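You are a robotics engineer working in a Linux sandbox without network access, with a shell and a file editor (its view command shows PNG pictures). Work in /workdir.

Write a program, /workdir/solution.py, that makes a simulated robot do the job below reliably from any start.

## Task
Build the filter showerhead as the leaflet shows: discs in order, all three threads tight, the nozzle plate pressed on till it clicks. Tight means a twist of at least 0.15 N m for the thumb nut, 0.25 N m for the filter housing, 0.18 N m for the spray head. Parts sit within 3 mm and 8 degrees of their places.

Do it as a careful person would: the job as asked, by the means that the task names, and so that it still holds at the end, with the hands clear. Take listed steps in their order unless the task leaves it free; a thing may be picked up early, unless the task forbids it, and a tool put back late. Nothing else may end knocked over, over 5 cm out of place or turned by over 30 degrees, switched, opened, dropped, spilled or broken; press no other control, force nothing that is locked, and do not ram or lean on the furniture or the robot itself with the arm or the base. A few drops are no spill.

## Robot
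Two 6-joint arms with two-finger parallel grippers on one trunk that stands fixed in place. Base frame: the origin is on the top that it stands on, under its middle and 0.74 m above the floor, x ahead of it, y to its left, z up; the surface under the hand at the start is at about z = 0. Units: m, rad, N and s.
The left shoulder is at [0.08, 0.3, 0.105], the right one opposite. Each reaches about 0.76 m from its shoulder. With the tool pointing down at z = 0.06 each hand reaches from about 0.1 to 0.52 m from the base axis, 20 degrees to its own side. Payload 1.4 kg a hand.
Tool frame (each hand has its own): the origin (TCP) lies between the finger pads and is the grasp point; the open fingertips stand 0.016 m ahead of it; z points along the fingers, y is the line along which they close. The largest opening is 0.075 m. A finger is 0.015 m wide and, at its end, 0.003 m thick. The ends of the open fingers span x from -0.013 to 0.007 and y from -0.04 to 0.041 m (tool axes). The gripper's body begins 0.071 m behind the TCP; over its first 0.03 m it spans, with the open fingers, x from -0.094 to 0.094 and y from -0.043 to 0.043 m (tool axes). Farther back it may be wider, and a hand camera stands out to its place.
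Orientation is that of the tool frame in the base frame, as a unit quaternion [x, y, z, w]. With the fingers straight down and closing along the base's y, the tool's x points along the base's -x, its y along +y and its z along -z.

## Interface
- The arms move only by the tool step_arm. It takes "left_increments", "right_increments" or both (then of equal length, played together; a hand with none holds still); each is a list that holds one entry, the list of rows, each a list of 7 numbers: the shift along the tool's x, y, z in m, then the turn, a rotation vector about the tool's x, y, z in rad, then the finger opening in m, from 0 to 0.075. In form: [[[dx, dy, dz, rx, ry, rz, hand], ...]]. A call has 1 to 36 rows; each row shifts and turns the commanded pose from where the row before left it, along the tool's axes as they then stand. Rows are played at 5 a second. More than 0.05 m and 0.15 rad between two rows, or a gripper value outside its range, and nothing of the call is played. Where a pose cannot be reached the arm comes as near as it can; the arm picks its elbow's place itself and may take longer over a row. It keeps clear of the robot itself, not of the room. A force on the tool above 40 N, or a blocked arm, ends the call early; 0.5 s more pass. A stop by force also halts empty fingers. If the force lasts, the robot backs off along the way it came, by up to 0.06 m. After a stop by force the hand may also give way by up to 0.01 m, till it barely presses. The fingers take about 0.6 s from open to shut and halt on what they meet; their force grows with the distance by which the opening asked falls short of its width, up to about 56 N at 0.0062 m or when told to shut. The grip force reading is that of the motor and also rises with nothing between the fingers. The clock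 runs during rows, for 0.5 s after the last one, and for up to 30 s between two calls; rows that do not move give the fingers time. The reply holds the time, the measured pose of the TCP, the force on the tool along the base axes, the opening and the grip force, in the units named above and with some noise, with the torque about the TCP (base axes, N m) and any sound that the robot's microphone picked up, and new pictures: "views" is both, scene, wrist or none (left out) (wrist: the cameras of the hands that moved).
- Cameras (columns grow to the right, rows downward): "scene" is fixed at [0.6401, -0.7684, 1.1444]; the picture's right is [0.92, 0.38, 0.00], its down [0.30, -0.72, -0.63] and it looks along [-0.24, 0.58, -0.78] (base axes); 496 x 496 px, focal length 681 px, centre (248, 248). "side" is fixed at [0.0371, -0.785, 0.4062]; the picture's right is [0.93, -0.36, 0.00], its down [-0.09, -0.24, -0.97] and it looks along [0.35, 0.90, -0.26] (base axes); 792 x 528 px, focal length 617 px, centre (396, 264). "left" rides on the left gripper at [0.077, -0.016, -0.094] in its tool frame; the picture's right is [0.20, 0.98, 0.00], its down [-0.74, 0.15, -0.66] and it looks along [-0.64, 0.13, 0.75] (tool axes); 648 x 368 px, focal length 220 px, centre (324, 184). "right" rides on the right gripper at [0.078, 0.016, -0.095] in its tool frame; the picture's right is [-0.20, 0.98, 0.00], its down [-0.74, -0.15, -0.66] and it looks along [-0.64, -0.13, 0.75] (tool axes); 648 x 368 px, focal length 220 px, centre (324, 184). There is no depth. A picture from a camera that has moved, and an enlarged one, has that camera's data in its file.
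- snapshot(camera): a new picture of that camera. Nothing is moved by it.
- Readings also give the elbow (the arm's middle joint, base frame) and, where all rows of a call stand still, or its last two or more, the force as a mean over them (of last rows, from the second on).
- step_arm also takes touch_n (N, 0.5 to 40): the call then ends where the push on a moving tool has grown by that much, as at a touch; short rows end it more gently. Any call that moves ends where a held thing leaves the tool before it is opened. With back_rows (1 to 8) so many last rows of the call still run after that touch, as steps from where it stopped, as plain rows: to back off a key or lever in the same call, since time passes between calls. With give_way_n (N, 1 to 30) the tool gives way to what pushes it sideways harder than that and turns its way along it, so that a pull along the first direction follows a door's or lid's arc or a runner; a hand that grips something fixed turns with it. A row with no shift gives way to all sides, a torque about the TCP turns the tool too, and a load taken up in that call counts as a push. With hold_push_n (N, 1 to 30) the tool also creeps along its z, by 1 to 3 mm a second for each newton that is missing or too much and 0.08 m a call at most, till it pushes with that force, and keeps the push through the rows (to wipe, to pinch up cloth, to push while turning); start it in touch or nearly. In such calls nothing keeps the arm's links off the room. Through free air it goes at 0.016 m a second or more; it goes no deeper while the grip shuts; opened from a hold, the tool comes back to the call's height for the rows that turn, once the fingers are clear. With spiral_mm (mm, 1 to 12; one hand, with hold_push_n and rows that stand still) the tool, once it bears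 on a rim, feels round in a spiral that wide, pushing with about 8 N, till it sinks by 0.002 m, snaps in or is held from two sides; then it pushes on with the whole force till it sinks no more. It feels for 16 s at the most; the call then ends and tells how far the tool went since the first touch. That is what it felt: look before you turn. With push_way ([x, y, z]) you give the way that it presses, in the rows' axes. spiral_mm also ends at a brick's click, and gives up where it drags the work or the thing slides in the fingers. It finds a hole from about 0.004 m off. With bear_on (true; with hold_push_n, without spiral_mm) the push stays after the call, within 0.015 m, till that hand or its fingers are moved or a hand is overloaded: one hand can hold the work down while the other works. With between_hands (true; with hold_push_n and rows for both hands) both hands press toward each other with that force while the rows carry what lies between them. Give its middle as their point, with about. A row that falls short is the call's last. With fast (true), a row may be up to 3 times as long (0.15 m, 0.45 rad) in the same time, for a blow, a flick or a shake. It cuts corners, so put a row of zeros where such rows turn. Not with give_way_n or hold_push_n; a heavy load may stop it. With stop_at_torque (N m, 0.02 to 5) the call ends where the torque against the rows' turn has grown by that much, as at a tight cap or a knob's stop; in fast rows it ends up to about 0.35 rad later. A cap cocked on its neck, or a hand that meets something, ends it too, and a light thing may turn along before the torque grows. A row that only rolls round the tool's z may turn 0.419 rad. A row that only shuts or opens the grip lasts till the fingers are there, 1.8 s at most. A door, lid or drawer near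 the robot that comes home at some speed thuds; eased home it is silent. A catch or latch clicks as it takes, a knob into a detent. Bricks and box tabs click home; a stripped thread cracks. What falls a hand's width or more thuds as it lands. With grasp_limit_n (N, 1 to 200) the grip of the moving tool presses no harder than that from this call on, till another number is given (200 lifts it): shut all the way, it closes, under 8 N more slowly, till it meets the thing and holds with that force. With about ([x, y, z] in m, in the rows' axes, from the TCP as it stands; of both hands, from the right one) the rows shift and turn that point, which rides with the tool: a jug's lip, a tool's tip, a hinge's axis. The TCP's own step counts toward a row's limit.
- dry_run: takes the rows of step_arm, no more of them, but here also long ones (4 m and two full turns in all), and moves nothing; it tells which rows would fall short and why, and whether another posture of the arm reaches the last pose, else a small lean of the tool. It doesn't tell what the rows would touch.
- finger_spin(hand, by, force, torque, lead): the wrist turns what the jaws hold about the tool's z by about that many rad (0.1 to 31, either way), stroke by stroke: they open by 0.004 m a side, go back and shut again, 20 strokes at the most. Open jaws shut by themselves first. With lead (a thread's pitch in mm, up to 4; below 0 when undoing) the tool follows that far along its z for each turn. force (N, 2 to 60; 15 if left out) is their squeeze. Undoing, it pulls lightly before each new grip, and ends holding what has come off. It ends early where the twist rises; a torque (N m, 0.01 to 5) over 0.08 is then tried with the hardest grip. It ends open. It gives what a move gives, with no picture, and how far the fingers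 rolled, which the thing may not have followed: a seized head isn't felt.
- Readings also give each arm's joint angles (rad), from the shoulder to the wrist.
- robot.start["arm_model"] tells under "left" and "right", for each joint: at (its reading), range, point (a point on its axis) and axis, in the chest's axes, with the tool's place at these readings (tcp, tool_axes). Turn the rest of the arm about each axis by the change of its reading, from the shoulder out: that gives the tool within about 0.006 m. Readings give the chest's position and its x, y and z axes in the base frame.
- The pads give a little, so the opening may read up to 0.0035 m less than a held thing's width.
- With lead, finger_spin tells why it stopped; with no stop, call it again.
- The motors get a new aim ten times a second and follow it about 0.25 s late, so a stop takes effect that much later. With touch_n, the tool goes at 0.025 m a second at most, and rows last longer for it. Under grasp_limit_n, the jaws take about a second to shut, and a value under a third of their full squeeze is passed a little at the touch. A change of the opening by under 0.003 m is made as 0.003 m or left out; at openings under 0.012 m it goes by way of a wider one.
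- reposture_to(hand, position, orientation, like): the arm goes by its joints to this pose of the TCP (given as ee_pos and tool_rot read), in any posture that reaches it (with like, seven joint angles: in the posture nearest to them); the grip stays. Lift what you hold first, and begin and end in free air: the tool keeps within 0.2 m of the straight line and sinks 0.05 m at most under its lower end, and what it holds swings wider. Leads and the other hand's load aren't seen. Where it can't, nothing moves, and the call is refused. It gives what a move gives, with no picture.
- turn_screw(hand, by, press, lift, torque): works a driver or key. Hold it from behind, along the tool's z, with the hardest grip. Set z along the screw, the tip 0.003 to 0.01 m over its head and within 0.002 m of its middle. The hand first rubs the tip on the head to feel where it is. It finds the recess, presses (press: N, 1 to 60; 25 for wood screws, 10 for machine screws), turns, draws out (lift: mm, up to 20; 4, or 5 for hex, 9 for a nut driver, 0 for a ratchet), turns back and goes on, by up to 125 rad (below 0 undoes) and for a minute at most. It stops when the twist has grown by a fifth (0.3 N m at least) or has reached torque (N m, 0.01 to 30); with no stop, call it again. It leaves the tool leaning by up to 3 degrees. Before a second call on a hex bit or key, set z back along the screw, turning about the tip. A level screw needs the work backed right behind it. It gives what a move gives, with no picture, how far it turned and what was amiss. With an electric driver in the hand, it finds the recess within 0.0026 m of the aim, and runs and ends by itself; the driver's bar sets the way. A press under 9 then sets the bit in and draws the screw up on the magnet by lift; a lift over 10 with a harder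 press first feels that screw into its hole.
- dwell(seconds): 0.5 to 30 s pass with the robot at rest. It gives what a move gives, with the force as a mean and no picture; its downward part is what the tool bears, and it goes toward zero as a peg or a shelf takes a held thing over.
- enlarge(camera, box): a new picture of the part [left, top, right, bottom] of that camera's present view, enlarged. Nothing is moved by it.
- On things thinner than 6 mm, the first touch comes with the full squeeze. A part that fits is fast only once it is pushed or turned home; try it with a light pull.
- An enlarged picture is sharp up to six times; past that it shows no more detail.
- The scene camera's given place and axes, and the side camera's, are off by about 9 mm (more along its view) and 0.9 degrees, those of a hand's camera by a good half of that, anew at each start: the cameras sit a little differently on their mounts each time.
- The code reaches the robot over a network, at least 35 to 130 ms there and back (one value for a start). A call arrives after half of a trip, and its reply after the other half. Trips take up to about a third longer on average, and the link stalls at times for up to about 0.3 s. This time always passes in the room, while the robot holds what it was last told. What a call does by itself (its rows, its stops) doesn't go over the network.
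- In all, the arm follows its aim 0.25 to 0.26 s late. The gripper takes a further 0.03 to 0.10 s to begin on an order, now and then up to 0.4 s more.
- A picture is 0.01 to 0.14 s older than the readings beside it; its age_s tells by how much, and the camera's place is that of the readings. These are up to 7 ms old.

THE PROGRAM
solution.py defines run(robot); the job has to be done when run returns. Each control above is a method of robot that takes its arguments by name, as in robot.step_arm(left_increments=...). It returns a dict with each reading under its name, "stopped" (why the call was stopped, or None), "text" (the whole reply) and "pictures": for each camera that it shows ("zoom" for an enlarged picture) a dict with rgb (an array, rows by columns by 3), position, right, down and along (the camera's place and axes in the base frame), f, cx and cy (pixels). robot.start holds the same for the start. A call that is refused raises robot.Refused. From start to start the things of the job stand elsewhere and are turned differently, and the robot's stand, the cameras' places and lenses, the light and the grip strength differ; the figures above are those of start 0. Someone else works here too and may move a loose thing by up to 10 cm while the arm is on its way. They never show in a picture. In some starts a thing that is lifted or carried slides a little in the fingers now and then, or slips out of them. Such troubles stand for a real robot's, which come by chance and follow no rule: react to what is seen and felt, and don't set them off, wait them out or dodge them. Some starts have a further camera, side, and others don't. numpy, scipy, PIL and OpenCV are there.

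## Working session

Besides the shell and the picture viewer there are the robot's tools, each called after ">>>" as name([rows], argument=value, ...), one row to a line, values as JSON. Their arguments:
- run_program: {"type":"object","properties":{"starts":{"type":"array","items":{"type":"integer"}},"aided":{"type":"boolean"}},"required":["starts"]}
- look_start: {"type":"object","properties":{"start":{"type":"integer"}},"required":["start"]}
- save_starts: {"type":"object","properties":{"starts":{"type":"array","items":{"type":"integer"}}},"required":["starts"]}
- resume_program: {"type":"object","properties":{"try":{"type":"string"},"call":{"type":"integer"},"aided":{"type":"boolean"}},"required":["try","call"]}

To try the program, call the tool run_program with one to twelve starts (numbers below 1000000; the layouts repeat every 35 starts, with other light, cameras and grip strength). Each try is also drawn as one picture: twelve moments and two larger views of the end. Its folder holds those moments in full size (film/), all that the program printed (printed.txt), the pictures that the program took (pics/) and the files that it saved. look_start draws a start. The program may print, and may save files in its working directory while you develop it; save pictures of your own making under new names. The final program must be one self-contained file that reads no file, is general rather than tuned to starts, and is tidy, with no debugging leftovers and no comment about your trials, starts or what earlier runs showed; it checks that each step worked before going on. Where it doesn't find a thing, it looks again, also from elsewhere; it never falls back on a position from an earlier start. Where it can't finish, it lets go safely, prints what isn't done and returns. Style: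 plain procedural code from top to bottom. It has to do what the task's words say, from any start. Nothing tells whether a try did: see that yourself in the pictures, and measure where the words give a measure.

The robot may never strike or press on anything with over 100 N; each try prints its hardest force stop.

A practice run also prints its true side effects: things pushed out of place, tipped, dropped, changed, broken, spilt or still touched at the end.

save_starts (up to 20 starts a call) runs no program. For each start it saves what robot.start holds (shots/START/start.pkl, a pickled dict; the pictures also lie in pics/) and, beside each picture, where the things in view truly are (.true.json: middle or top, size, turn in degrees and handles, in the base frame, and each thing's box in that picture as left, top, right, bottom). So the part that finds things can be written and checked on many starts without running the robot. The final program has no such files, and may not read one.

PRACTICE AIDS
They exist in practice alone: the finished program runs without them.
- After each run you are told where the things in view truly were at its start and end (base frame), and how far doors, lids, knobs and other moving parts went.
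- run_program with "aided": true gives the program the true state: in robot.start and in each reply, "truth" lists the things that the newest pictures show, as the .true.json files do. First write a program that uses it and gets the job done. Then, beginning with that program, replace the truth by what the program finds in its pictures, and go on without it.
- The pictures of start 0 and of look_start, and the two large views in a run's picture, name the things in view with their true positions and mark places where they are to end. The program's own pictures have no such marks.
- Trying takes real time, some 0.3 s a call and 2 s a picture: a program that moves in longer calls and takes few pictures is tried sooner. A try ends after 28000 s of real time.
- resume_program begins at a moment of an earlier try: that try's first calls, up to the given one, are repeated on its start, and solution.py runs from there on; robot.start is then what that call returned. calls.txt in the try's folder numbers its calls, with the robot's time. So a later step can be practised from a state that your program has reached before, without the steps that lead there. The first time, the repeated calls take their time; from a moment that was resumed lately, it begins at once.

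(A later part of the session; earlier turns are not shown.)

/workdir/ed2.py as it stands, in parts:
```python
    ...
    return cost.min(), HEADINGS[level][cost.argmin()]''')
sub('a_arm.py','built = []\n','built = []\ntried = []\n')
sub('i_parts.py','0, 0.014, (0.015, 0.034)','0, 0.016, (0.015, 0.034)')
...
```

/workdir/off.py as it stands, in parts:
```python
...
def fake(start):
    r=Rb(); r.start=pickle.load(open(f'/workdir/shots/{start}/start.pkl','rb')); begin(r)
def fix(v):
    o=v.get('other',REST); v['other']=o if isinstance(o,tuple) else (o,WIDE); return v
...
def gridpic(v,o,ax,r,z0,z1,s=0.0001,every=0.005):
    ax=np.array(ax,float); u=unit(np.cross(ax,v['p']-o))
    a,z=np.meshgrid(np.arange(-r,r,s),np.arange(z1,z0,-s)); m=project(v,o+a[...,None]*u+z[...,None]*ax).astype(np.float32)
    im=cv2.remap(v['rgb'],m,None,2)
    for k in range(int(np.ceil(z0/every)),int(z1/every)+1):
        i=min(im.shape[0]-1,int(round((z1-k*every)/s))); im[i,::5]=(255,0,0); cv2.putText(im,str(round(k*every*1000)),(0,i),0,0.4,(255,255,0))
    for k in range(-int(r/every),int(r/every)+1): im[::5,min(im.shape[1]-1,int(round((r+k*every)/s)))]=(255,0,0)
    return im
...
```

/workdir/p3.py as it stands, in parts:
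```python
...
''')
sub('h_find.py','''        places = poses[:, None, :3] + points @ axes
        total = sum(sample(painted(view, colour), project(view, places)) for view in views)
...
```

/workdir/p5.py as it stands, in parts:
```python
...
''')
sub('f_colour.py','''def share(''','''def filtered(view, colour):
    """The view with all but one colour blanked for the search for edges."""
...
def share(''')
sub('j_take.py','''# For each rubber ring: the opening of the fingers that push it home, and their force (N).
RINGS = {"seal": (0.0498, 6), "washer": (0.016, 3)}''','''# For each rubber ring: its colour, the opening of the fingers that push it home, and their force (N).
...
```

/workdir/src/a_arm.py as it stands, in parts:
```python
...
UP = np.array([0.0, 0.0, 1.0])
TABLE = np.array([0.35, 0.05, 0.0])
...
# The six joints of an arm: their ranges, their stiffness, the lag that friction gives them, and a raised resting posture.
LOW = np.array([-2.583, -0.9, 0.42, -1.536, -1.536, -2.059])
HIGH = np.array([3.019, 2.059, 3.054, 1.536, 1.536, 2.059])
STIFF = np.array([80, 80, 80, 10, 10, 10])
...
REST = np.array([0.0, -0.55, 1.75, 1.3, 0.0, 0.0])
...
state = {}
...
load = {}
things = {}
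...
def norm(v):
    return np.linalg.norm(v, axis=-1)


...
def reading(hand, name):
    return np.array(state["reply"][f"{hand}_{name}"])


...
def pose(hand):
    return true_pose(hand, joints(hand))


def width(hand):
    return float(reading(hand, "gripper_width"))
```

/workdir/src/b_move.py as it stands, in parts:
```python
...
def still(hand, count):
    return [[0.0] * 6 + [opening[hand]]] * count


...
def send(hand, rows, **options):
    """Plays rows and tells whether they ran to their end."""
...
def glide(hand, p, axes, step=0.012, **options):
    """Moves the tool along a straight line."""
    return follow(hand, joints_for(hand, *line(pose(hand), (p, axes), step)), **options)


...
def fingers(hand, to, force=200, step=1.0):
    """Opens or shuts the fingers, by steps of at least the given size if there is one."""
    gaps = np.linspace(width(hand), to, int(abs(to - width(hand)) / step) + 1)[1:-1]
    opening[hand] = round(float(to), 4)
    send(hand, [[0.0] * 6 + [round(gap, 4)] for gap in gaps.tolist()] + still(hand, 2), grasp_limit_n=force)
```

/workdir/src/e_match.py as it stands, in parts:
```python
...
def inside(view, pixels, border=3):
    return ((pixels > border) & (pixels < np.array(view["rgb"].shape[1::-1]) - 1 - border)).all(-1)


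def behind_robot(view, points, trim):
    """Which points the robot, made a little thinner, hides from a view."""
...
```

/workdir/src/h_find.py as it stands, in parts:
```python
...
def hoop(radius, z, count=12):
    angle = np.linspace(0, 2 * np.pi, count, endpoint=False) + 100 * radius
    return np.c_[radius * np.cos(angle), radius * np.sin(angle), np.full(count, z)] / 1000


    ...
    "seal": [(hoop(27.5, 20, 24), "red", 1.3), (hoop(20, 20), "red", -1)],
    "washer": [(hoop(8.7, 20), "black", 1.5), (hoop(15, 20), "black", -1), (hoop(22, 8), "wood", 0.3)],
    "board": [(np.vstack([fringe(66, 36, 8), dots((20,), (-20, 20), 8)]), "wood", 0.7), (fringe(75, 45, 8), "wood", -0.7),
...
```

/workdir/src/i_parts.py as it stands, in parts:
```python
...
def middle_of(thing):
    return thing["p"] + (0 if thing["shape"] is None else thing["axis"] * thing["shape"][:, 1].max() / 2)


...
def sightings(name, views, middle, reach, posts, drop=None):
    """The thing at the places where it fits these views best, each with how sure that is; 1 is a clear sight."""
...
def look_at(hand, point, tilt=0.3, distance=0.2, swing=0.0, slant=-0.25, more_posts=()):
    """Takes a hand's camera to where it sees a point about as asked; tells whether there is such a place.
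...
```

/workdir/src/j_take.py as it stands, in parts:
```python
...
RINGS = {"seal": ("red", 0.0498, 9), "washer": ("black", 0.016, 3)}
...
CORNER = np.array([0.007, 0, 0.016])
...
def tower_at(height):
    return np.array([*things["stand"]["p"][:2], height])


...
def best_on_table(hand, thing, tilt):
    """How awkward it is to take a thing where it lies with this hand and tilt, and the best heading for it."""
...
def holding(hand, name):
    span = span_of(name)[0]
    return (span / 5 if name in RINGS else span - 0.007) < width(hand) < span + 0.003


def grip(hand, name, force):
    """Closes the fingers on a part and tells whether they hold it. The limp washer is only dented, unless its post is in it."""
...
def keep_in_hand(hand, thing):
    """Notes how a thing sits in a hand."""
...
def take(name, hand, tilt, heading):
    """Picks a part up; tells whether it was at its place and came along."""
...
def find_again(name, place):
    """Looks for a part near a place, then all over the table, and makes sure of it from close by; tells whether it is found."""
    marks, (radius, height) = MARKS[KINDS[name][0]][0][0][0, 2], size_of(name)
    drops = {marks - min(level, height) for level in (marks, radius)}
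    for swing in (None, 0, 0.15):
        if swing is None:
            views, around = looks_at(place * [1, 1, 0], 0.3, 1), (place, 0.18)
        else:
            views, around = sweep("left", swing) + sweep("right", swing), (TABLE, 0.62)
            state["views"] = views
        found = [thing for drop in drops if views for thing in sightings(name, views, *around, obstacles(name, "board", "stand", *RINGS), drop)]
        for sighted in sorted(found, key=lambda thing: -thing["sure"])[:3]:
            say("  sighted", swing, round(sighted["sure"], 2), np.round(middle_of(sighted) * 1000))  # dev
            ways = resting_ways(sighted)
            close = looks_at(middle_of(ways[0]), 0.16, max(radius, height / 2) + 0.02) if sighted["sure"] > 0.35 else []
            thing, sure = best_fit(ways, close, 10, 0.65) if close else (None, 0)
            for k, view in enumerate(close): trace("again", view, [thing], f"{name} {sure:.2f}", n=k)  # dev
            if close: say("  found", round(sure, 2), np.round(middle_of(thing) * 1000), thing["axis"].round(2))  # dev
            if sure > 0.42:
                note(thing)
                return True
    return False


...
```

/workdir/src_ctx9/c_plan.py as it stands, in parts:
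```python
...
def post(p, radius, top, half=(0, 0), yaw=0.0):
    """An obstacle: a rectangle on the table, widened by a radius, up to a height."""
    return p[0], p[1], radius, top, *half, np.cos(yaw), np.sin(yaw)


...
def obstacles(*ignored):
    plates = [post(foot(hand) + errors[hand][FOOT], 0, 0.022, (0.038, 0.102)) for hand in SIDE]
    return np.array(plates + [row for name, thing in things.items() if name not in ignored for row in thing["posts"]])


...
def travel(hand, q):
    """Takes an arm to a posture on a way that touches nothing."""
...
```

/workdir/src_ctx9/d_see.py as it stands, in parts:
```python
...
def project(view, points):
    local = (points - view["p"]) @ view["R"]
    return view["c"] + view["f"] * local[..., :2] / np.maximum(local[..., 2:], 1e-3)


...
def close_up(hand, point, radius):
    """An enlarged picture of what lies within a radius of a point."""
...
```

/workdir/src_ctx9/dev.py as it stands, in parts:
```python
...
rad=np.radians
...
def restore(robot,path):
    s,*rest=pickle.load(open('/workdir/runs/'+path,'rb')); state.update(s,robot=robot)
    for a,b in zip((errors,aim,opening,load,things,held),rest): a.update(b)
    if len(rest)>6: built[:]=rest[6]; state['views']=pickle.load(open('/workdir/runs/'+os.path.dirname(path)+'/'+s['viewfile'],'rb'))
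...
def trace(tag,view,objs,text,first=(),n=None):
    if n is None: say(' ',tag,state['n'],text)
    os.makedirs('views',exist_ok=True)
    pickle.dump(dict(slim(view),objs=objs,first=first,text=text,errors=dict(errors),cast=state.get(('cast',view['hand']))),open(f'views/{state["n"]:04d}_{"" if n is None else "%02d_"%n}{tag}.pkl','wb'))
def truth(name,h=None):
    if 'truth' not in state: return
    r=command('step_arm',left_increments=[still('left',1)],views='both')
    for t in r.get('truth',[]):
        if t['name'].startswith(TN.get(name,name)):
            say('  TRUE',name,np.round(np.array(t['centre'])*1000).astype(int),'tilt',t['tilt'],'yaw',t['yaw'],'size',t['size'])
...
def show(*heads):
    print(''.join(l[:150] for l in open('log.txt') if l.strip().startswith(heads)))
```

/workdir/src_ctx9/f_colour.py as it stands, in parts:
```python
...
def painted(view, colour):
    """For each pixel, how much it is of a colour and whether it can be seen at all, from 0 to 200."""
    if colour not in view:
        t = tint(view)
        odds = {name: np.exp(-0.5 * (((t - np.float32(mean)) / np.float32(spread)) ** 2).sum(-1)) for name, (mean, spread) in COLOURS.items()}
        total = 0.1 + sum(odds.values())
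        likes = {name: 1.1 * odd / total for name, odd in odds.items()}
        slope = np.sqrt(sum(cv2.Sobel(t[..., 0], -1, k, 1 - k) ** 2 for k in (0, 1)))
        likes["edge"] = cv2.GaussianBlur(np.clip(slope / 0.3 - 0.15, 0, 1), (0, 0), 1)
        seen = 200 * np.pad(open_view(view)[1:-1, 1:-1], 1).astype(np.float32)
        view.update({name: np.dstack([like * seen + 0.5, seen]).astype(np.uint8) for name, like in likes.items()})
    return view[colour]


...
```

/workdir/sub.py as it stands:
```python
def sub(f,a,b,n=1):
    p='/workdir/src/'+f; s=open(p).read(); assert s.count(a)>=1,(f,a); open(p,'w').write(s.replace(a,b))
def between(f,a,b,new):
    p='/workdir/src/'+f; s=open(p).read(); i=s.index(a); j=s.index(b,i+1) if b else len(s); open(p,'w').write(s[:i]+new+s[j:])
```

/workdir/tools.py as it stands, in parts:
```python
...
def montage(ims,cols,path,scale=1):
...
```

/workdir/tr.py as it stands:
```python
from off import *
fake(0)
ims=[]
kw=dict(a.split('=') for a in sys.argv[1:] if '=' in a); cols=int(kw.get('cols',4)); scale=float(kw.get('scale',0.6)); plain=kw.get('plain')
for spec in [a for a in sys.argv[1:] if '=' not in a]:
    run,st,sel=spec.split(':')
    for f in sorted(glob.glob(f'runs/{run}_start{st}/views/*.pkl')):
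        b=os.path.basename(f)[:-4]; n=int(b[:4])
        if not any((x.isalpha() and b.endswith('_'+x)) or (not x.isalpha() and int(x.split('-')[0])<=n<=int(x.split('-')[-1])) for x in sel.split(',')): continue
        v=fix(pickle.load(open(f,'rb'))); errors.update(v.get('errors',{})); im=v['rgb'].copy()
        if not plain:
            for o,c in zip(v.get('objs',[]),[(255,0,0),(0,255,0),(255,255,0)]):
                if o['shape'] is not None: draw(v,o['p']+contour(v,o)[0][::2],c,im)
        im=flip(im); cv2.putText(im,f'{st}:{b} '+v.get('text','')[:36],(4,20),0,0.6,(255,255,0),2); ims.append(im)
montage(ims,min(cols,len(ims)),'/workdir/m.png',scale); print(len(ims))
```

```bash
cd /workdir; for s in 7 11 31 3; do echo "## $s"; awk '/checkpoint flow limiter/{f=1} /sighted|sunk/{f=0} f' runs/069_start$s/log.txt | grep -v "tower\|checkp" | cut -c1-110; done; for s in 3 7 17; do echo "## $s"; grep -m1 -B7 "STOP" runs/069_start$s/log.txt | grep -v look | cut -c1-110; done
```

```text
## 7
washer None inf shift (np.float64(0.04721864633030255), 'right')
  take [30. 84.] [ 299. -229.   17.] [0.   0.02 1.  ]
  look 346 washer 0.72 [ 1.5  1.1 -0.9] [-0.01 -0.01  1.  ]
  look 349 washer 0.78 [0.2 0.2 0.9] [-0.   -0.02  1.  ]
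  at [0.6 0.3 0. ]
  grip n358 F [-0.1  0.5  0.3] w 0.0176 g 0.1
washer left 0.01 shift (inf,)
  take [ 42. -66.] [200.   0.   0.] [0. 0. 1.]
  look 376 washer 0.13 [2.5 0.9 0.3] [-0.   -0.01  1.  ]
## 11
washer None inf shift (np.float64(0.017167098170376646), 'right')
  take [20. 48.] [ 349. -183.   16.] [0.01 0.01 1.  ]
  look 307 washer 0.84 [-0.1 -0.5  0.1] [-0.01 -0.01  1.  ]
  look 309 washer 0.81 [-0.   0.4  0.2] [-0.01 -0.01  1.  ]
  at [0.1 0.1 0.2]
  grip n317 F [-0.7  0.1  0.4] w 0.0176 g 0.5
washer left 0.01 shift (inf,)
  take [ 42. -66.] [200.  20.   0.] [0. 0. 1.]
  look 336 washer 0.04 [10.6  2.3  1.2] [-0.04  0.04  1.  ]
## 31
washer None inf shift (np.float64(0.08497059514811311), 'right')
  take [ 30. -66.] [ 301. -232.   16.] [ 0.01 -0.04  1.  ]
  look 287 washer 0.77 [ 0.7 -1.7  0.5] [-0.01  0.01  1.  ]
  look 290 washer 0.81 [0.  1.6 0.4] [-0.01  0.02  1.  ]
  at [ 0.1 -0.6 -0.1]
  grip n297 F [ 0.4 -0.6  0.9] w 0.0176 g 0.3
  TEXT 299 heard: thud
washer right 0.01 shift (inf,)
  take [42. 30.] [520. -60.   0.] [0. 0. 1.]
  look 317 washer 0.11 [ 2.7 -8.  -0.2] [-0.01  0.05  1.  ]
## 3
washer left 0.32 shift (inf,)
  take [ 30. -12.] [204.  21.  17.] [-0.18  0.01  0.98]
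  look 407 washer 0.77 [ 0.6  0.5 -0.6] [-0.14 -0.04  0.99]
  look 410 washer 0.82 [ 0.9 -0.5  1.1] [-0.14 -0.04  0.99]
  at [ 0.7 -0.8 -0.4]
  grip n418 F [1.7 0.9 0.9] w 0.0198 g 9.3
  off [ 0.7 -2.3 -3.2] [-2.7  1.3]
  off [ 1.7  0.8 -0.3] [-4.3  3.3]
## 3
  grip n98 F [-0.7  1.9  0.4] w 0.044 g 14.3
housing None inf shift (np.float64(0.2505822240001667), 'left')
  take [ 130. -180.] [189. -86.  29.] [-0.67 -0.74  0.  ]
  at [ 0.1  0.1 -0.3]
  grip n131 F [0.3 0.7 0.5] w 0.0572 g 29.2
STOP 132 stopped in row 7 (left hand): the held thing left the tool; the commanded pose is now the measured on
## 7
  grip n71 F [ 0.3 -0.4 -0.1] w 0.0572 g 26.8
housing right 0.17 shift (inf,)
  take [90.  0.] [ 294. -360.   29.] [1. 0. 0.]
  at [0.8 0.5 0.2]
  grip n99 F [-0.1 -0.3  2.6] w 0.0565 g 27.6
STOP 101 stopped in row 22 (right hand): the held thing left the tool; the commanded pose is now the measured 
## 17
== checkpoint survey call 57 t 135.0 cpu 71 MB 451 wall 73194
housing None inf shift (np.float64(0.9447864362963431), 'right')
  take [-60.   0.] [ 617. -233.   30.] [-0.76  0.65  0.  ]
  at [-0.4 -0.3  0.6]
  grip n71 F [1.5 0.2 1.1] w 0.0576 g 28.9
STOP 74 stopped in row 5 (right hand): the held thing left the tool; the commanded pose is now the measured on
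```

```bash
cd /workdir; grep -h "look .* housing" runs/069*/log.txt runs/054*/log.txt | awk '{printf $4" "}'; echo; grep -n "TEXT\|again" runs/069_start11/log.txt | cut -c1-200 | sed -n 1,16p; sed -n 392,402p runs/069_start11/calls.txt | cut -c1-200
```

```text
0.55 0.63 0.59 0.51 0.56 0.58 0.58 0.65 0.67 0.63 0.70 0.65 0.48 0.62 0.58 0.49 0.58 0.55 0.45 0.58 0.48 0.51 0.49 0.46 0.51 0.57 0.63 0.54 0.58 0.59 0.70 0.56 0.59 0.64 0.57 0.61 0.65 0.66 0.50 0.56 0.57 0.57 
74:  TEXT 393 left hand out of reach, approached as far as the arm can: row 35 (row 35: joint 1 at its end (1 is at the shoulder); short by 0.008 m and 0.052 rad)
75:  TEXT 397 left hand out of reach, approached as far as the arm can: row 2 (row 2: joint 1 at its end (1 is at the shoulder); short by 0.008 m and 0.052 rad)
76:  TEXT 401 left hand out of reach, approached as far as the arm can: row 2 (row 2: joint 1 at its end (1 is at the shoulder); short by 0.009 m and 0.052 rad)
392 728.3 s step_arm
393 741.1 s step_arm
394 741.9 s reposture_to
395 742.6 s reposture_to
396 743.5 s reposture_to
397 744.4 s step_arm
398 745.2 s reposture_to
399 746.0 s reposture_to
400 746.8 s reposture_to
401 747.8 s step_arm
402 748.5 s reposture_to
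```

```bash
cd /workdir; cat > ed.py <<'E'
from sub import *
sub('a_arm.py','[-2.583, -0.9','[-2.1, -0.9')
sub('a_arm.py','[3.019, 2.059','[2.1, 2.059')
sub('j_take.py','if sure > 0.42:','if sure > (0.34 if name == "housing" else 0.44):')
E
python3 ed.py
cat > e54.py <<'E'
def assemble():
    name='washer'; th=things[name]; hand='right'
    tilt=rad(30); cost,heading=best_on_table(hand,th,tilt)
    side=look_at('left',middle_of(th),0.75,0.22,0,0,[post(th['p'],0.11,0.3)])
    def pics(tag):
        for h in ['right','left'][:1+side]:
            p,ax=pose(hand); trace('w',close_up(h,p+ax@CORNER,0.022),[],f'{tag} w{width(hand)} g{reading(hand,"grasp_force")} {reading(hand,"ft_force")[2]}')
    g0=grip
    def g(h,n,f):
        pics('open'); r=g0(h,n,f); pics('grip'); return r
    def l(h,way,axes):
        p0=pose(h)[0]
        for dz in (0.003,0.008,0.02,0.05):
            glide(h,p0+dz*UP,axes,0.004); pics(f'up{np.round((pose(h)[0]-p0)*1000)}'); truth(name)
    globals().update(grip=g,lift=l)
    take(name,hand,tilt,heading)
    travel('left',REST); travel(hand,REST); side=0; pics('rest'); truth(name)
    show('TRUE','STOP','grip')
E
sh mk.sh e54.py
```

```text
(no output)
```

>>> run_program(starts=[11,7], aided=true)

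```text
start 11: the program ran to its end; ended at 209 s after 111 calls; force stops 0; side effects: none; picture: runs/070_start11/film.png
truly, at the start (base frame, m): housing seal middle [0.34, -0.115, 0.02], turned -90.0 degrees; mesh screen middle [0.289, 0.281, 0.004], turned 131.0 degrees; copper filter disc middle [0.5, 0.112, 0.007], turned -95.0 degrees; calcium filter disc middle [0.483, -0.094, 0.007], turned -154.0 degrees; carbon filter disc middle [0.385, 0.418, 0.007], turned -93.0 degrees; clay filter disc middle [0.518, 0.376, 0.007], turned 21.0 degrees; zeolite filter disc middle [0.342, 0.193, 0.007], turned -12.0 degrees; mesh screen middle [0.233, 0.074, 0.004], turned -66.0 degrees; flow limiter middle [0.423, -0.103, 0.01], turned 35.0 degrees; rubber washer middle [0.34, -0.18, 0.02], turned -90.0 degrees; thumb nut middle [0.503, 0.222, 0.007], turned 62.0 degrees; filter housing middle [0.35, -0.356, 0.029], turned -175.0 degrees; spray head middle [0.522, 0.003, 0.031], turned 173.0 degrees; nozzle plate middle [0.532, -0.344, 0.007], turned -102.0 degrees; leaflet middle [0.707, 0.242, 0.133], turned -92.0 degrees; masking tape middle [0.73, -0.51, 0.013], turned -95.0 degrees
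truly, at the end (base frame, m): housing seal middle [0.34, -0.115, 0.02], turned -90.0 degrees; mesh screen middle [0.289, 0.281, 0.004], turned 131.0 degrees; copper filter disc middle [0.5, 0.112, 0.007], turned -95.0 degrees; calcium filter disc middle [0.483, -0.094, 0.007], turned -154.0 degrees; carbon filter disc middle [0.385, 0.418, 0.007], turned -93.0 degrees; clay filter disc middle [0.518, 0.376, 0.007], turned 21.0 degrees; zeolite filter disc middle [0.342, 0.193, 0.007], turned -12.0 degrees; mesh screen middle [0.233, 0.074, 0.004], turned -66.0 degrees; flow limiter middle [0.423, -0.103, 0.01], turned 35.0 degrees; thumb nut middle [0.503, 0.222, 0.007], turned 62.0 degrees; filter housing middle [0.35, -0.356, 0.029], turned -175.0 degrees; spray head middle [0.522, 0.003, 0.031], turned 173.0 degrees; nozzle plate middle [0.532, -0.344, 0.007], turned -102.0 degrees
  grip n71 F [-0.9 -0.5  1. ] w 0.0181 g 0.6
  TRUE washer [ 340 -182   19] tilt 1 yaw -83.0 size [0.021, 0.02, 0.005]
  TRUE washer [ 340 -184   16] tilt 36 yaw -68.0 size [0.021, 0.02, 0.005]
  TRUE washer [ 340 -184   16] tilt 36 yaw -68.0 size [0.021, 0.02, 0.005]

start 7: the program ran to its end; ended at 211 s after 119 calls; force stops 0; side effects: none; picture: runs/070_start7/film.png
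truly, at the start (base frame, m): housing seal middle [0.29, -0.165, 0.02], turned -90.0 degrees; mesh screen middle [0.215, 0.116, 0.004], turned 172.0 degrees; copper filter disc middle [0.394, 0.29, 0.007], turned -133.0 degrees; calcium filter disc middle [0.272, 0.276, 0.007], turned 45.0 degrees; carbon filter disc middle [0.494, 0.024, 0.007], turned 119.0 degrees; clay filter disc middle [0.34, 0.419, 0.007], turned 132.0 degrees; zeolite filter disc middle [0.263, -0.074, 0.007], turned -92.0 degrees; mesh screen middle [0.497, 0.189, 0.004], turned 32.0 degrees; flow limiter middle [0.224, -0.001, 0.01], turned 31.0 degrees; rubber washer middle [0.29, -0.23, 0.02], turned -90.0 degrees; filter housing middle [0.465, -0.185, 0.029], turned 103.0 degrees; spray head middle [0.384, 0.094, 0.031], turned 178.0 degrees; nozzle plate middle [0.502, -0.38, 0.007], turned -119.0 degrees; leaflet middle [0.66, 0.247, 0.133], turned -91.0 degrees; masking tape middle [0.68, -0.56, 0.013], turned -95.0 degrees
truly, at the end (base frame, m): housing seal middle [0.29, -0.165, 0.02], turned -90.0 degrees; mesh screen middle [0.215, 0.116, 0.004], turned 172.0 degrees; copper filter disc middle [0.394, 0.29, 0.007], turned -133.0 degrees; calcium filter disc middle [0.272, 0.276, 0.007], turned 45.0 degrees; carbon filter disc middle [0.494, 0.024, 0.007], turned 119.0 degrees; clay filter disc middle [0.34, 0.419, 0.007], turned 132.0 degrees; zeolite filter disc middle [0.263, -0.074, 0.007], turned -92.0 degrees; mesh screen middle [0.497, 0.189, 0.004], turned 32.0 degrees; flow limiter middle [0.295, 0.038, 0.01], turned 29.0 degrees; rubber washer middle [0.287, -0.233, 0.017], turned -92.0 degrees; thumb nut middle [0.284, 0.092, 0.007], turned -58.0 degrees;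 filter housing middle [0.465, -0.185, 0.029], turned 103.0 degrees; spray head middle [0.384, 0.094, 0.031], turned 178.0 degrees; nozzle plate middle [0.502, -0.38, 0.007], turned -119.0 degrees; leaflet middle [0.66, 0.247, 0.133], turned -91.0 degrees
  grip n74 F [0.6 0.4 0.5] w 0.018 g 0.1
  TRUE washer [ 290 -230   20] tilt 0 yaw -95.0 size [0.021, 0.02, 0.005]
  TRUE washer [ 289 -231   20] tilt 2 yaw -96.0 size [0.021, 0.02, 0.005]
  TRUE washer [ 287 -233   17] tilt 43 yaw -92.0 size [0.021, 0.02, 0.005]
  TRUE washer [ 287 -233   17] tilt 43 yaw -92.0 size [0.021, 0.02, 0.005]
  TRUE washer [ 287 -233   17] tilt 43 yaw -92.0 size [0.021, 0.02, 0.005]
```

```bash
cd /workdir; grep "  w " runs/070_start7/log.txt | cut -c1-80; python3 tr.py 070:7:70-92 cols=4 scale=0.55
```

```text
  w 69 open w0.0371 g0.1 0.8
  w 70 open w0.0371 g0.1 0.8
  w 73 grip w0.018 g0.1 0.5
  w 74 grip w0.018 g0.1 0.5
  w 76 up[-1.  0.  3.] w0.0182 g0.9 -1.1
  w 77 up[-1.  0.  3.] w0.0182 g0.9 -1.1
  w 80 up[-2. -0.  8.] w0.0182 g1.3 -0.3
  w 81 up[-2. -0.  8.] w0.0182 g1.3 -0.3
  w 84 up[-1. -0. 21.] w0.018 g0.1 -0.5
  w 85 up[-1. -0. 21.] w0.018 g0.1 -0.5
  w 88 up[-1. -1. 51.] w0.018 g0.0 -1.1
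  w 89 up[-1. -1. 51.] w0.018 g0.0 -1.1
  w 93 rest w0.018 g0.0 -0.4
  w 108 up[ 0. -2.  2.] w0.0373 g0.0 -0.1
  w 111 up[-0.  0.  9.] w0.0373 g0.0 -0.9
  w 114 up[-0. -0. 22.] w0.0373 g0.2 -1.3
  w 117 up[-0. -2. 51.] w0.0373 g0.1 -0.2
11
```

View /workdir/m.png

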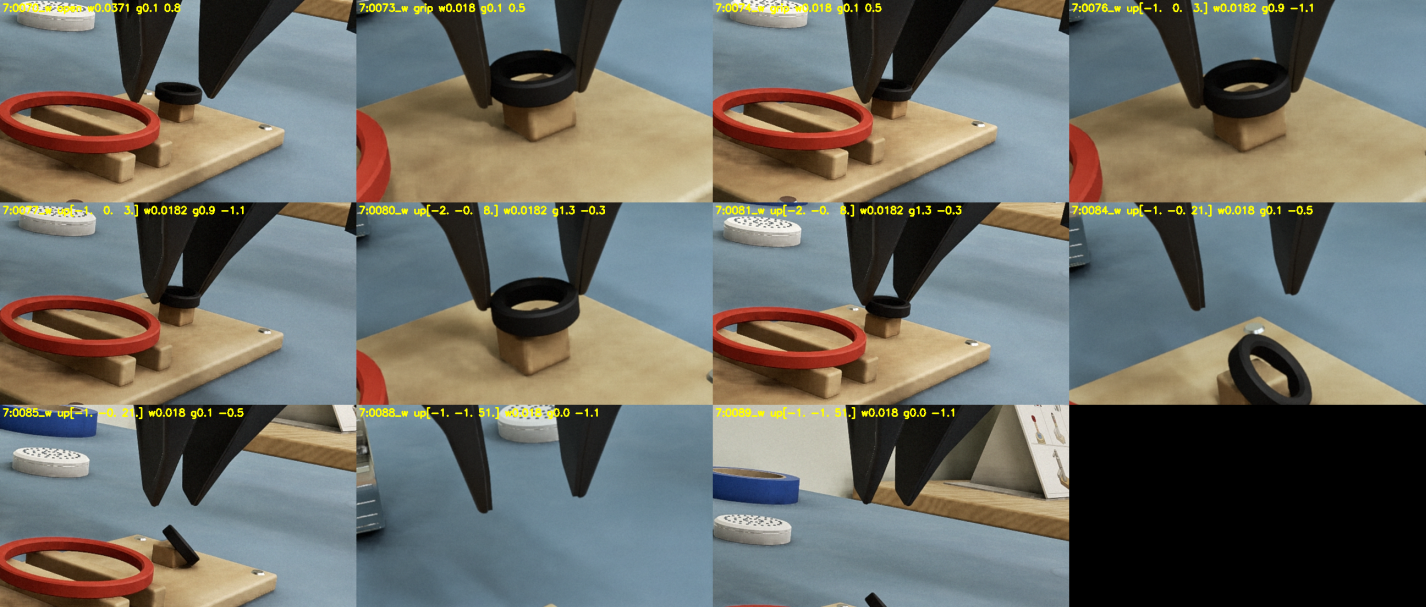

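```bash
cd /workdir; grep -l "washer" e2[0-9].py e30.py e1[5-9].py; for d in runs/04[4-9]_start* runs/05[01]_start*; do n=$(grep -c "washer" $d/log.txt 2>/dev/null); [ "${n:-0}" -gt 0 ] && { echo "## $d"; grep "take\|grip\|TRUE washer\|STOP" $d/log.txt | cut -c1-105 | head -8; }; done 2>/dev/null | head -90
```

```text
e20.py
e21.py
e22.py
e23.py
e24.py
e28.py
e29.py
e30.py
## runs/045_start1
  TEXT 47 right hand out of reach, approached as far as the arm can: row 10 (row 10: the arm can't take t
  take [44. 84.] [ 231. -214.   18.] [ 0.02 -0.06  1.  ]
  grip n71 F [-1.9 -0.5  2.3] w 0.0034 g 12.1
  take [42. 12.] [380.  52.   0.] [0. 0. 1.]
  grip n223 F [-0.6 -0.1  0.2] w 0.0418 g 14.2
  take [ 30. -24.] [324. 197.   0.] [0. 0. 1.]
  grip n261 F [ 0.3 -0.7  0.8] w 0.0451 g 14.5
  take [38. 78.] [420.   0.   0.] [0. 0. 1.]
## runs/047_start1
STOP 77 stopped in row 1 (right hand): the force on the tool passed its limit at 82 N (the readings are f
  grip n80 F [-0.5 -0.4 -0.6] w 0.0 g 41.1
## runs/048_start1
  grip n127 F [0.1 0.4 0.7] w 0.016 g 0.9
  grip n160 F [-1.8  0.8  3.7] w 0.0133 g 3.1
  grip n199 F [0.1 0.1 1.4] w 0.0105 g 7.4
  grip n232 F [-0.5  0.   0.5] w 0.0111 g 5.4
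STOP 264 stopped in row 6 (right hand): the held thing left the tool; the commanded pose is now the measu
  grip n266 F [-0.6 -0.2  0.9] w 0.002 g 4.2
STOP 281 stopped in row 1 (right hand): the held thing left the tool; the commanded pose is now the measu
  grip n297 F [0.3 1.2 2. ] w 0.0012 g 55.3
## runs/049_start0
  take [44. 78.] [ 328. -221.   18.] [-0.02 -0.09  1.  ]
  grip n74 F [0.3 0.9 0.2] w 0.0423 g 0.6
  TRUE washer [ 340 -280   20] tilt 0 yaw -90.0 size [0.021, 0.02, 0.005]
  take [ 42. -30.] [ 335. -280.   16.] [ 0.01 -0.01  1.  ]
  grip n138 F [1.2 0.3 0.6] w 0.0153 g 1.1
  TRUE washer [ 338 -281   96] tilt 0 yaw -90.0 size [0.021, 0.02, 0.005]
## runs/049_start13
  take [ 48. -54.] [ 360. -217.   16.] [ 0.16 -0.25  0.96]
  grip n68 F [-0.4 -0.1  0.8] w 0.0575 g 13.7
STOP 69 stopped in row 4 (right hand): the held thing left the tool; the commanded pose is now the measur
  take [ 48. -60.] [ 359. -221.   17.] [ 0.11 -0.25  0.96]
  grip n92 F [0.4 0.1 0.9] w 0.0577 g 14.8
STOP 93 stopped in row 4 (right hand): the held thing left the tool; the commanded pose is now the measur
  take [ 48. -66.] [ 358. -223.   16.] [ 0.1  -0.24  0.97]
  grip n118 F [-0.2  0.8  0.4] w 0.0582 g 13.6
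## runs/049_start2
  take [48. 24.] [ 342. -221.   17.] [0.01 0.   1.  ]
  grip n69 F [-0.2  0.3  0.1] w 0.0404 g 0.8
  take [42. 84.] [ 341. -286.   17.] [-0.01  0.03  1.  ]
  grip n137 F [-1.   0.4  0.6] w 0.0132 g 3.3
  TRUE washer [ 339 -280   19] tilt 4 yaw -93.0 size [0.021, 0.02, 0.005]
## runs/049_start5
  take [ 48. -36.] [ 303. -164.   17.] [-0.01  0.01  1.  ]
  grip n69 F [-0.1  0.3  0.1] w 0.0406 g 1.0
  TRUE washer [ 282 -233   16] tilt 36 yaw -83.0 size [0.021, 0.02, 0.005]
  take [ 0. 24.] [ 297. -232.   13.] [-0.52 -0.28  0.81]
  grip n137 F [-1.  -0.1  0.6] w 0.0198 g 14.9
  take [ 42. -72.] [ 200. -160.    0.] [0. 0. 1.]
  grip n167 F [0.1 0.7 0.4] w 0.0135 g 2.0
  TRUE washer [ 186 -161   78] tilt 1 yaw -71.0 size [0.021, 0.02, 0.005]
## runs/050_start0
  take [44. 90.] [ 330. -221.   17.] [-0.   -0.08  1.  ]
  grip n68 F [ 0.4 -1.1 -0.2] w 0.0029 g 12.4
STOP 176 stopped in row 6 (right hand): the held thing left the tool; the commanded pose is now the measu
  TRUE washer [ 340 -280   20] tilt 0 yaw -90.0 size [0.021, 0.02, 0.005]
  take [42. 54.] [ 337. -279.   16.] [0.01 0.01 1.  ]
  grip n247 F [ 0.6 -1.2  2.5] w 0.0127 g 2.7
  TRUE washer [ 339 -280   96] tilt 1 yaw -90.0 size [0.021, 0.02, 0.005]
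## runs/050_start13
  take [ 50. -54.] [ 360. -217.   16.] [ 0.16 -0.26  0.95]
  grip n69 F [ 0.  -0.3  1.2] w 0.0028 g 18.5
  TRUE washer [ 340 -280   20] tilt 0 yaw -90.0 size [0.021, 0.02, 0.005]
  take [ 42. -54.] [ 349. -277.   17.] [ 0.03 -0.04  1.  ]
  grip n181 F [1.2 0.7 2.9] w 0.0152 g 5.9
  TRUE washer [ 337 -281   92] tilt 1 yaw -91.0 size [0.021, 0.02, 0.005]
## runs/050_start2
  take [48. 18.] [ 342. -220.   17.] [0. 0. 1.]
  grip n70 F [-0.2 -0.4  0.2] w 0.0036 g 12.4
  TRUE washer [ 340 -280   20] tilt 0 yaw -90.0 size [0.021, 0.02, 0.005]
  take [ 42. -36.] [ 342. -285.   17.] [-0.02  0.04  1.  ]
  grip n183 F [-2.4  0.   3.3] w 0.0156 g 5.2
  TRUE washer [ 340 -280   95] tilt 1 yaw -90.0 size [0.021, 0.02, 0.005]
## runs/050_start5
  take [48.  0.] [ 304. -164.   17.] [ 0. -0.  1.]
  grip n69 F [-0.4 -0.1  1. ] w 0.0036 g 12.9
  TRUE washer [ 282 -233   16] tilt 36 yaw -83.0 size [0.021, 0.02, 0.005]
  take [ 0. 24.] [ 297. -231.   14.] [-0.5  -0.28  0.82]
  grip n244 F [1.  0.1 0.2] w 0.02 g 1.5
  take [42. 96.] [200. -60.   0.] [0. 0. 1.]
STOP 277 stopped in row 1 (right hand): the force on the tool passed its limit at 40 N (the readings are 
  grip n280 F [-0.8 -0.4 -0.7] w 0.012 g 2.4
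```

```bash
cd /workdir; cat > t.py <<'E'
from off import *
fake(0); ims=[]
for st,ns in ((7,(69,73,76,80)),(7,(70,74,77,81))):
  for n in ns:
    v=pickle.load(open(f'runs/070_start{st}/views/{n:04d}_w.pkl','rb'))
    ims.append(gridpic(v,np.array([0.300,-0.228,0]),UP,0.0185,0.006,0.036))
montage(ims,4,'m.png',1)
E
python3 t.py
```

```text
(no output)
```

View /workdir/m.png

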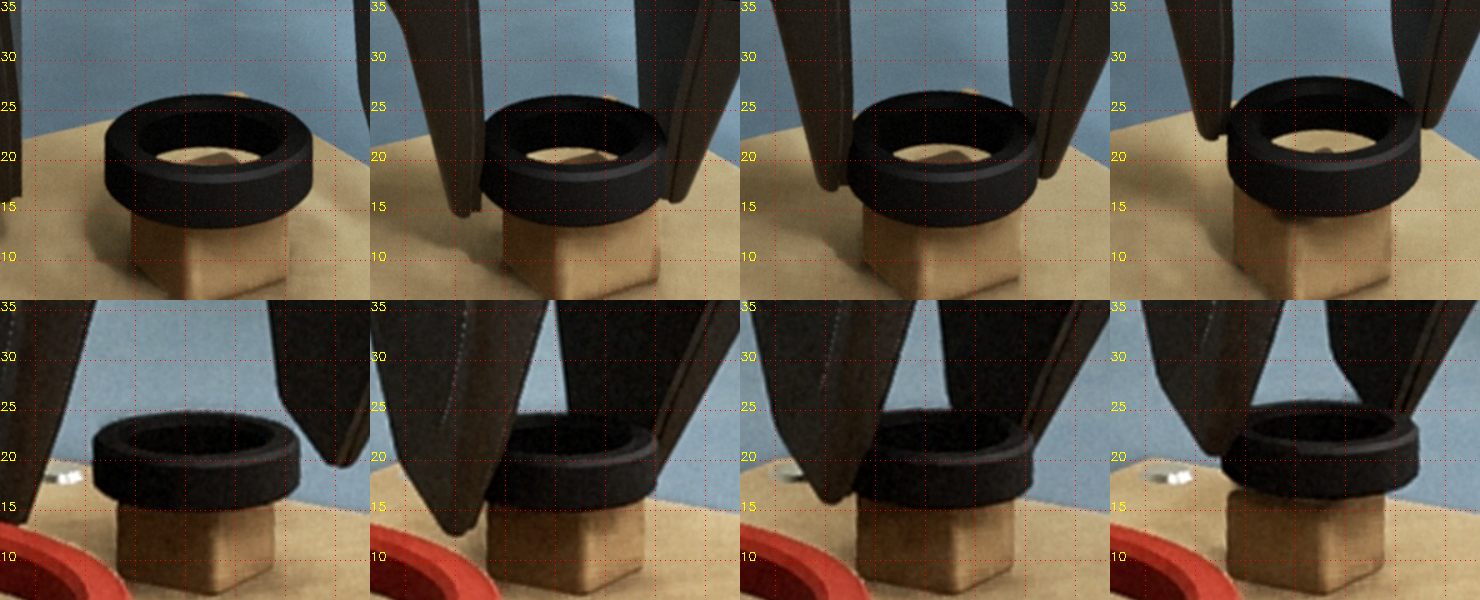

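```bash
cd /workdir; for s in 3 17; do awk '/checkpoint flow limiter/{f=1} f' runs/069_start$s/log.txt | grep "take\|grip\|sunk\|off\|ring" | cut -c1-110; done; cat e24.py | head -40; cut -c1-130 runs/048_start1/printed.txt | head -40
```

```text
  take [ 30. -12.] [204.  21.  17.] [-0.18  0.01  0.98]
  grip n418 F [1.7 0.9 0.9] w 0.0198 g 9.3
  off [ 0.7 -2.3 -3.2] [-2.7  1.3]
  off [ 1.7  0.8 -0.3] [-4.3  3.3]
  sunk [  0.3  -0.1 205.6] n434 F [ 1.7 -0.4  0.2] w 0.0191 g 14.5
  ring 0 nudge left [-24.  45.] -0.5 [ 1. -1.]
  ring 0 push left [-24.  61.] -0.5 [ 2. -1.]
  ring 0 check left [-24.  45.] -0.7 [ 1. -0.]
  take [42. -6.] [ 366. -281.   15.] [ 0.58 -0.08  0.81]
  grip n322 F [-1.1  0.3  0.3] w 0.0114 g 5.1
  off [ 2.3 -2.1 -1.3] [3.4 1.2]
  off [-0.6  0.7 -1.2] [5.5 1.4]
  sunk [  0.9   0.5 206.5] n339 F [1.6 0.7 0.1] w 0.0114 g 4.7
  ring 0 nudge right [ 36. 231.] 9.0 [-20.  17.]
  ring 0 push right [ 36. 229.] 9.1 [-20.  17.]
  ring 0 check right [ 36. 105.] -0.2 [1. 1.]
def run(robot):
    restore(robot,'039_start0/ck_washer.pkl'); fresh()
    name='spray head'
    hand,tilt=fetch(name); truth(name)
    hands=bring(hand,name,tilt,best_at_tower(hand,name,tilt)[1])
    for z in (0.2,0.195,0.19,0.186):
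        glide(hand,*carry_pose(hand,tower_at(z)),0.002,rest=2); print('  down',z,status(hand),np.round((in_hand(hand)['p']-tower_at(0))*1000,1))
    follow(hand,joints(hand)[None].repeat(3,0),2,push=3); print('  push',status(hand),np.round((in_hand(hand)['p']-tower_at(0))*1000,1))
    seen_on_tower(in_hand(hand),hands,4); truth(name)
    travel(OTHER[hand],REST); state['job']=hand,tilt,hands; checkpoint('head_on')
    strokes(hand,name,tilt,in_hand(hand)['p'][2],0.0015,0.25,0.6,n=24)
    z=in_hand(hand)['p'][2]
    let_go(hand); back_off(hand); truth(name)
    t=seen_on_tower(dict(things[name],p=tower_at(z),axis=UP),[hand],5)
    build_on(name,t['p'][2]); travel(hand,REST); checkpoint('head')
```

```bash
cd /workdir
cat > ed.py <<'E'
from sub import *
between('j_take.py','def grip(','def keep_in_hand(','''def grip(hand, name, force):
    """Closes the fingers on a part and tells whether they hold it."""
    fingers(hand, 0, force)
    send(hand, still(hand, 3))
    return holding(hand, name)


''')
E
python3 ed.py; ls runs/069_start7/*.pkl; cat > t_w.py <<'E'
from off import *
import time
def load_run(d,ck='stopped'):
    fake(0); things.clear(); restore(None,f'{d}/ck_{ck}.pkl'); return [fix(v) for v in state['views']]
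if __name__=='__main__':
  ims=[]
  for st,tp,tw in ((7,(0.252,-0.201,0.011),(0.36,0)),(11,(0.333,-0.206,0.011),(0.41,0.05)),(31,(0.647,-0.5,0.01),(0.36,0))):
    V=load_run(f'069_start{st}'); p=np.array(tp)+(tower_at(0)-[*tw,0])
    V=sorted([v for v in V if inside(v,project(v,p),10) and not behind_robot(v,p[None],0)[0]],key=lambda v:norm(v['p']-p))[:7]
    print(st,len(V))
    for v in (V*7)[:7]:
        u=project(v,p).astype(int); im=np.pad(v['rgb'],((25,25),(25,25),(0,0)))[u[1]:u[1]+50,u[0]:u[0]+50]; ims.append(cv2.resize(im,None,fx=4,fy=4,interpolation=0))
  montage(ims,7,'m.png',1)
E
python3 t_w.py
```

```text
runs/069_start7/ck_flow_limiter.pkl
runs/069_start7/ck_housing.pkl
runs/069_start7/ck_stopped.pkl
runs/069_start7/ck_survey.pkl
runs/069_start7/views_475.pkl
runs/069_start7/views_56.pkl
7 7
11 7
31 6
```

View /workdir/m.png

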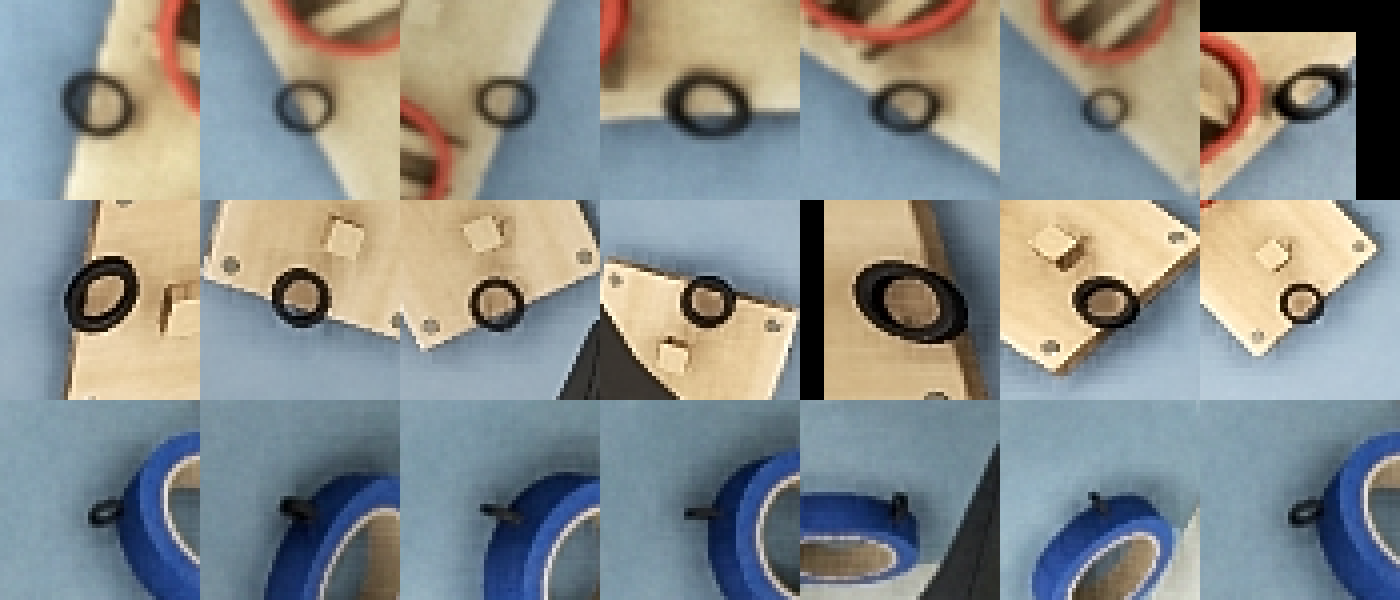

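```bash
cd /workdir; cat > ed.py <<'E'
from sub import *
sub('f_colour.py','''        seen = 200 *''','''        likes["thin"] = np.clip(cv2.morphologyEx(t[..., 0], cv2.MORPH_BLACKHAT, np.ones((9, 9))) / 0.5 - 0.4, 0, 1) * (t[..., 1] < 0.45)
        seen = 200 *''')
sub('h_find.py','''[(hoop(8.7, 20), "black", 1.5), (hoop(15, 20), "black", -1), (hoop(22, 8), "wood", 0.3)]''','''[(hoop(8.7, 20), "thin", 1.2), (hoop(15, 20), "thin", -1), (hoop(19, 20), "black", -1)]''')
E
python3 ed.py; cat > t.py <<'E'
from t_w import *
for st,tp,tw in ((7,(0.252,-0.201,0.011),(0.36,0)),(11,(0.333,-0.206,0.011),(0.41,0.05)),(31,(0.647,-0.5,0.01),(0.36,0))):
    V=load_run(f'069_start{st}'); p=np.array(tp)+(tower_at(0)-[*tw,0]); t0=time.time()
    F=sightings('washer',V,TABLE,0.62,obstacles('washer','board','stand',*RINGS),0.0175)
    print(st,np.round(p*1000),[(round(float(t['sure']),2),np.round(middle_of(t)*1000).tolist()) for t in F],round(time.time()-t0))
    V=sorted([v for v in V if inside(v,project(v,p),10) and not behind_robot(v,p[None],0)[0]],key=lambda v:norm(v['p']-p))[:2]
    F=sightings('washer',V,p+[0,0.1,0],0.18,obstacles('washer','board','stand',*RINGS),0.0175)
    print('   near',[(round(float(t['sure']),2),np.round(middle_of(t)*1000).tolist()) for t in F])
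E
python3 t.py; cat tf.py
```

```text
7 [ 262. -199.   11.] [(1.19, [261.0, -200.0, 9.0]), (0.54, [290.0, -162.0, 15.0]), (0.74, [246.0, 123.0, -6.0])] 4
   near [(1.34, [261.0, -200.0, 7.0]), (0.55, [291.0, -145.0, -2.0]), (0.53, [290.0, -163.0, 17.0])]
11 [ 343. -208.   11.] [(1.23, [343.0, -208.0, 9.0]), (0.72, [263.0, 77.0, -9.0]), (0.54, [812.0, 186.0, -1.0])] 4
   near [(1.21, [343.0, -208.0, 6.0]), (0.52, [367.0, -103.0, 12.0]), (0.41, [312.0, -80.0, 14.0])]
31 [ 659. -501.   10.] [(0.67, [290.0, -167.0, 22.0]), (0.67, [238.0, 176.0, -0.0]), (0.42, [791.0, 268.0, -3.0])] 4
   near [(0.92, [660.0, -507.0, 4.0]), (0.63, [670.0, -532.0, -9.0]), (0.58, [659.0, -532.0, -0.0])]
from off import *
import time
TN={'first mesh':'mesh','second mesh':'mesh','housing':'filter housing','seal':'housing seal','washer':'rubber','copper disc':'copper','clay disc':'clay','zeolite disc':'zeo','carbon disc':'carb','calcium disc':'calc'}
def report(s,T):
    D={}
    for n,t in things.items():
        P=[np.array(x['centre']) for x in T if x['name'].startswith(TN.get(n,n))]
        if P: D[n]=min((middle_of(t)-x for x in P),key=lambda d:norm(d[:2]))
    off=np.median(list(D.values()),0)*[1,1,0]
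    return f'{s} '+' '.join(f"{n[:4]}:{t.get('sure',0)*100:.0f}"+(f"({norm((D[n]-off)[:2])*1000:.0f})" if n in D else f"[{np.degrees(t['yaw'])%180:.0f}]")+(f"t{np.degrees(np.arccos(t['axis'][2])):.0f}" if n in('seal','washer') else '') for n,t in things.items())
if __name__=='__main__':
  for s in map(int,sys.argv[1:]):
    things.clear(); V=survey_views(s); t0=time.time()
    for h in SIDE: find_tips([v for v in V if v['hand']==h])
    identify(V); print(report(s,WORLD[s%35]),round(time.time()-t0),flush=True)
    pickle.dump((dict(errors),dict(things)),open(f'id{s}.pkl','wb'))
```

```bash
cd /workdir; (python3 tf.py 0 3 6 8 12 13 > a.txt &  python3 tf.py 16 20 24 29 30 33 > b.txt; wait); cat a.txt b.txt | awk '{print $1,$(NF-1),$NF}'
```

```text
0 wash:106(4)t4 53
3 wash:91(6)t7 59
6 wash:84(4)t34 52
8 wash:107(3)t31 61
12 wash:124(5)t29 61
13 wash:104(3)t3 56
16 wash:93(2)t3 54
20 wash:86(2)t25 59
24 wash:94(4)t24 52
29 wash:101(4)t9 60
30 wash:107(2)t36 60
33 wash:96[0]t29 53
```

```bash
cd /workdir; python3 - <<'E'
import glob,re,collections
R=collections.defaultdict(list)
for f in glob.glob('runs/05[024]_start*/log.txt')+glob.glob('runs/069*/log.txt'):
    for l in open(f):
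        m=re.match(r'  look \d+ ([a-z ]+) (\d\.\d+)',l)
        if m: R[m[1]].append(float(m[2]))
for k,v in R.items(): v.sort(); print(k,len(v),[x for x in v if x>0.25][:7],v[len(v)//2])
E
```

```text
seal 18 [0.59, 0.6, 0.6, 0.62, 0.63, 0.64, 0.65] 0.72
first mesh 20 [0.64, 0.67, 0.69, 0.7, 0.71, 0.71, 0.72] 0.75
copper disc 28 [0.44, 0.77, 0.78, 0.8, 0.8, 0.81, 0.81] 0.84
calcium disc 20 [0.82, 0.83, 0.83, 0.84, 0.84, 0.84, 0.85] 0.85
carbon disc 18 [0.74, 0.76, 0.78, 0.79, 0.81, 0.83, 0.83] 0.84
clay disc 24 [0.75, 0.78, 0.8, 0.8, 0.81, 0.81, 0.84] 0.85
zeolite disc 22 [0.72, 0.74, 0.77, 0.78, 0.78, 0.78, 0.78] 0.8
second mesh 18 [0.62, 0.64, 0.65, 0.66, 0.72, 0.72, 0.73] 0.76
thumb nut 24 [0.71, 0.72, 0.74, 0.74, 0.75, 0.76, 0.76] 0.79
housing 52 [0.43, 0.45, 0.46, 0.48, 0.48, 0.48, 0.49] 0.57
flow limiter 26 [0.78, 0.82, 0.83, 0.83, 0.83, 0.83, 0.84] 0.86
washer 33 [0.37, 0.38, 0.66, 0.7, 0.72, 0.72, 0.73] 0.77
spray head 8 [0.71, 0.72, 0.74, 0.74, 0.75, 0.76, 0.77] 0.75
nozzle plate 8 [0.91, 0.92, 0.92, 0.93, 0.94, 0.95, 0.95] 0.94
```

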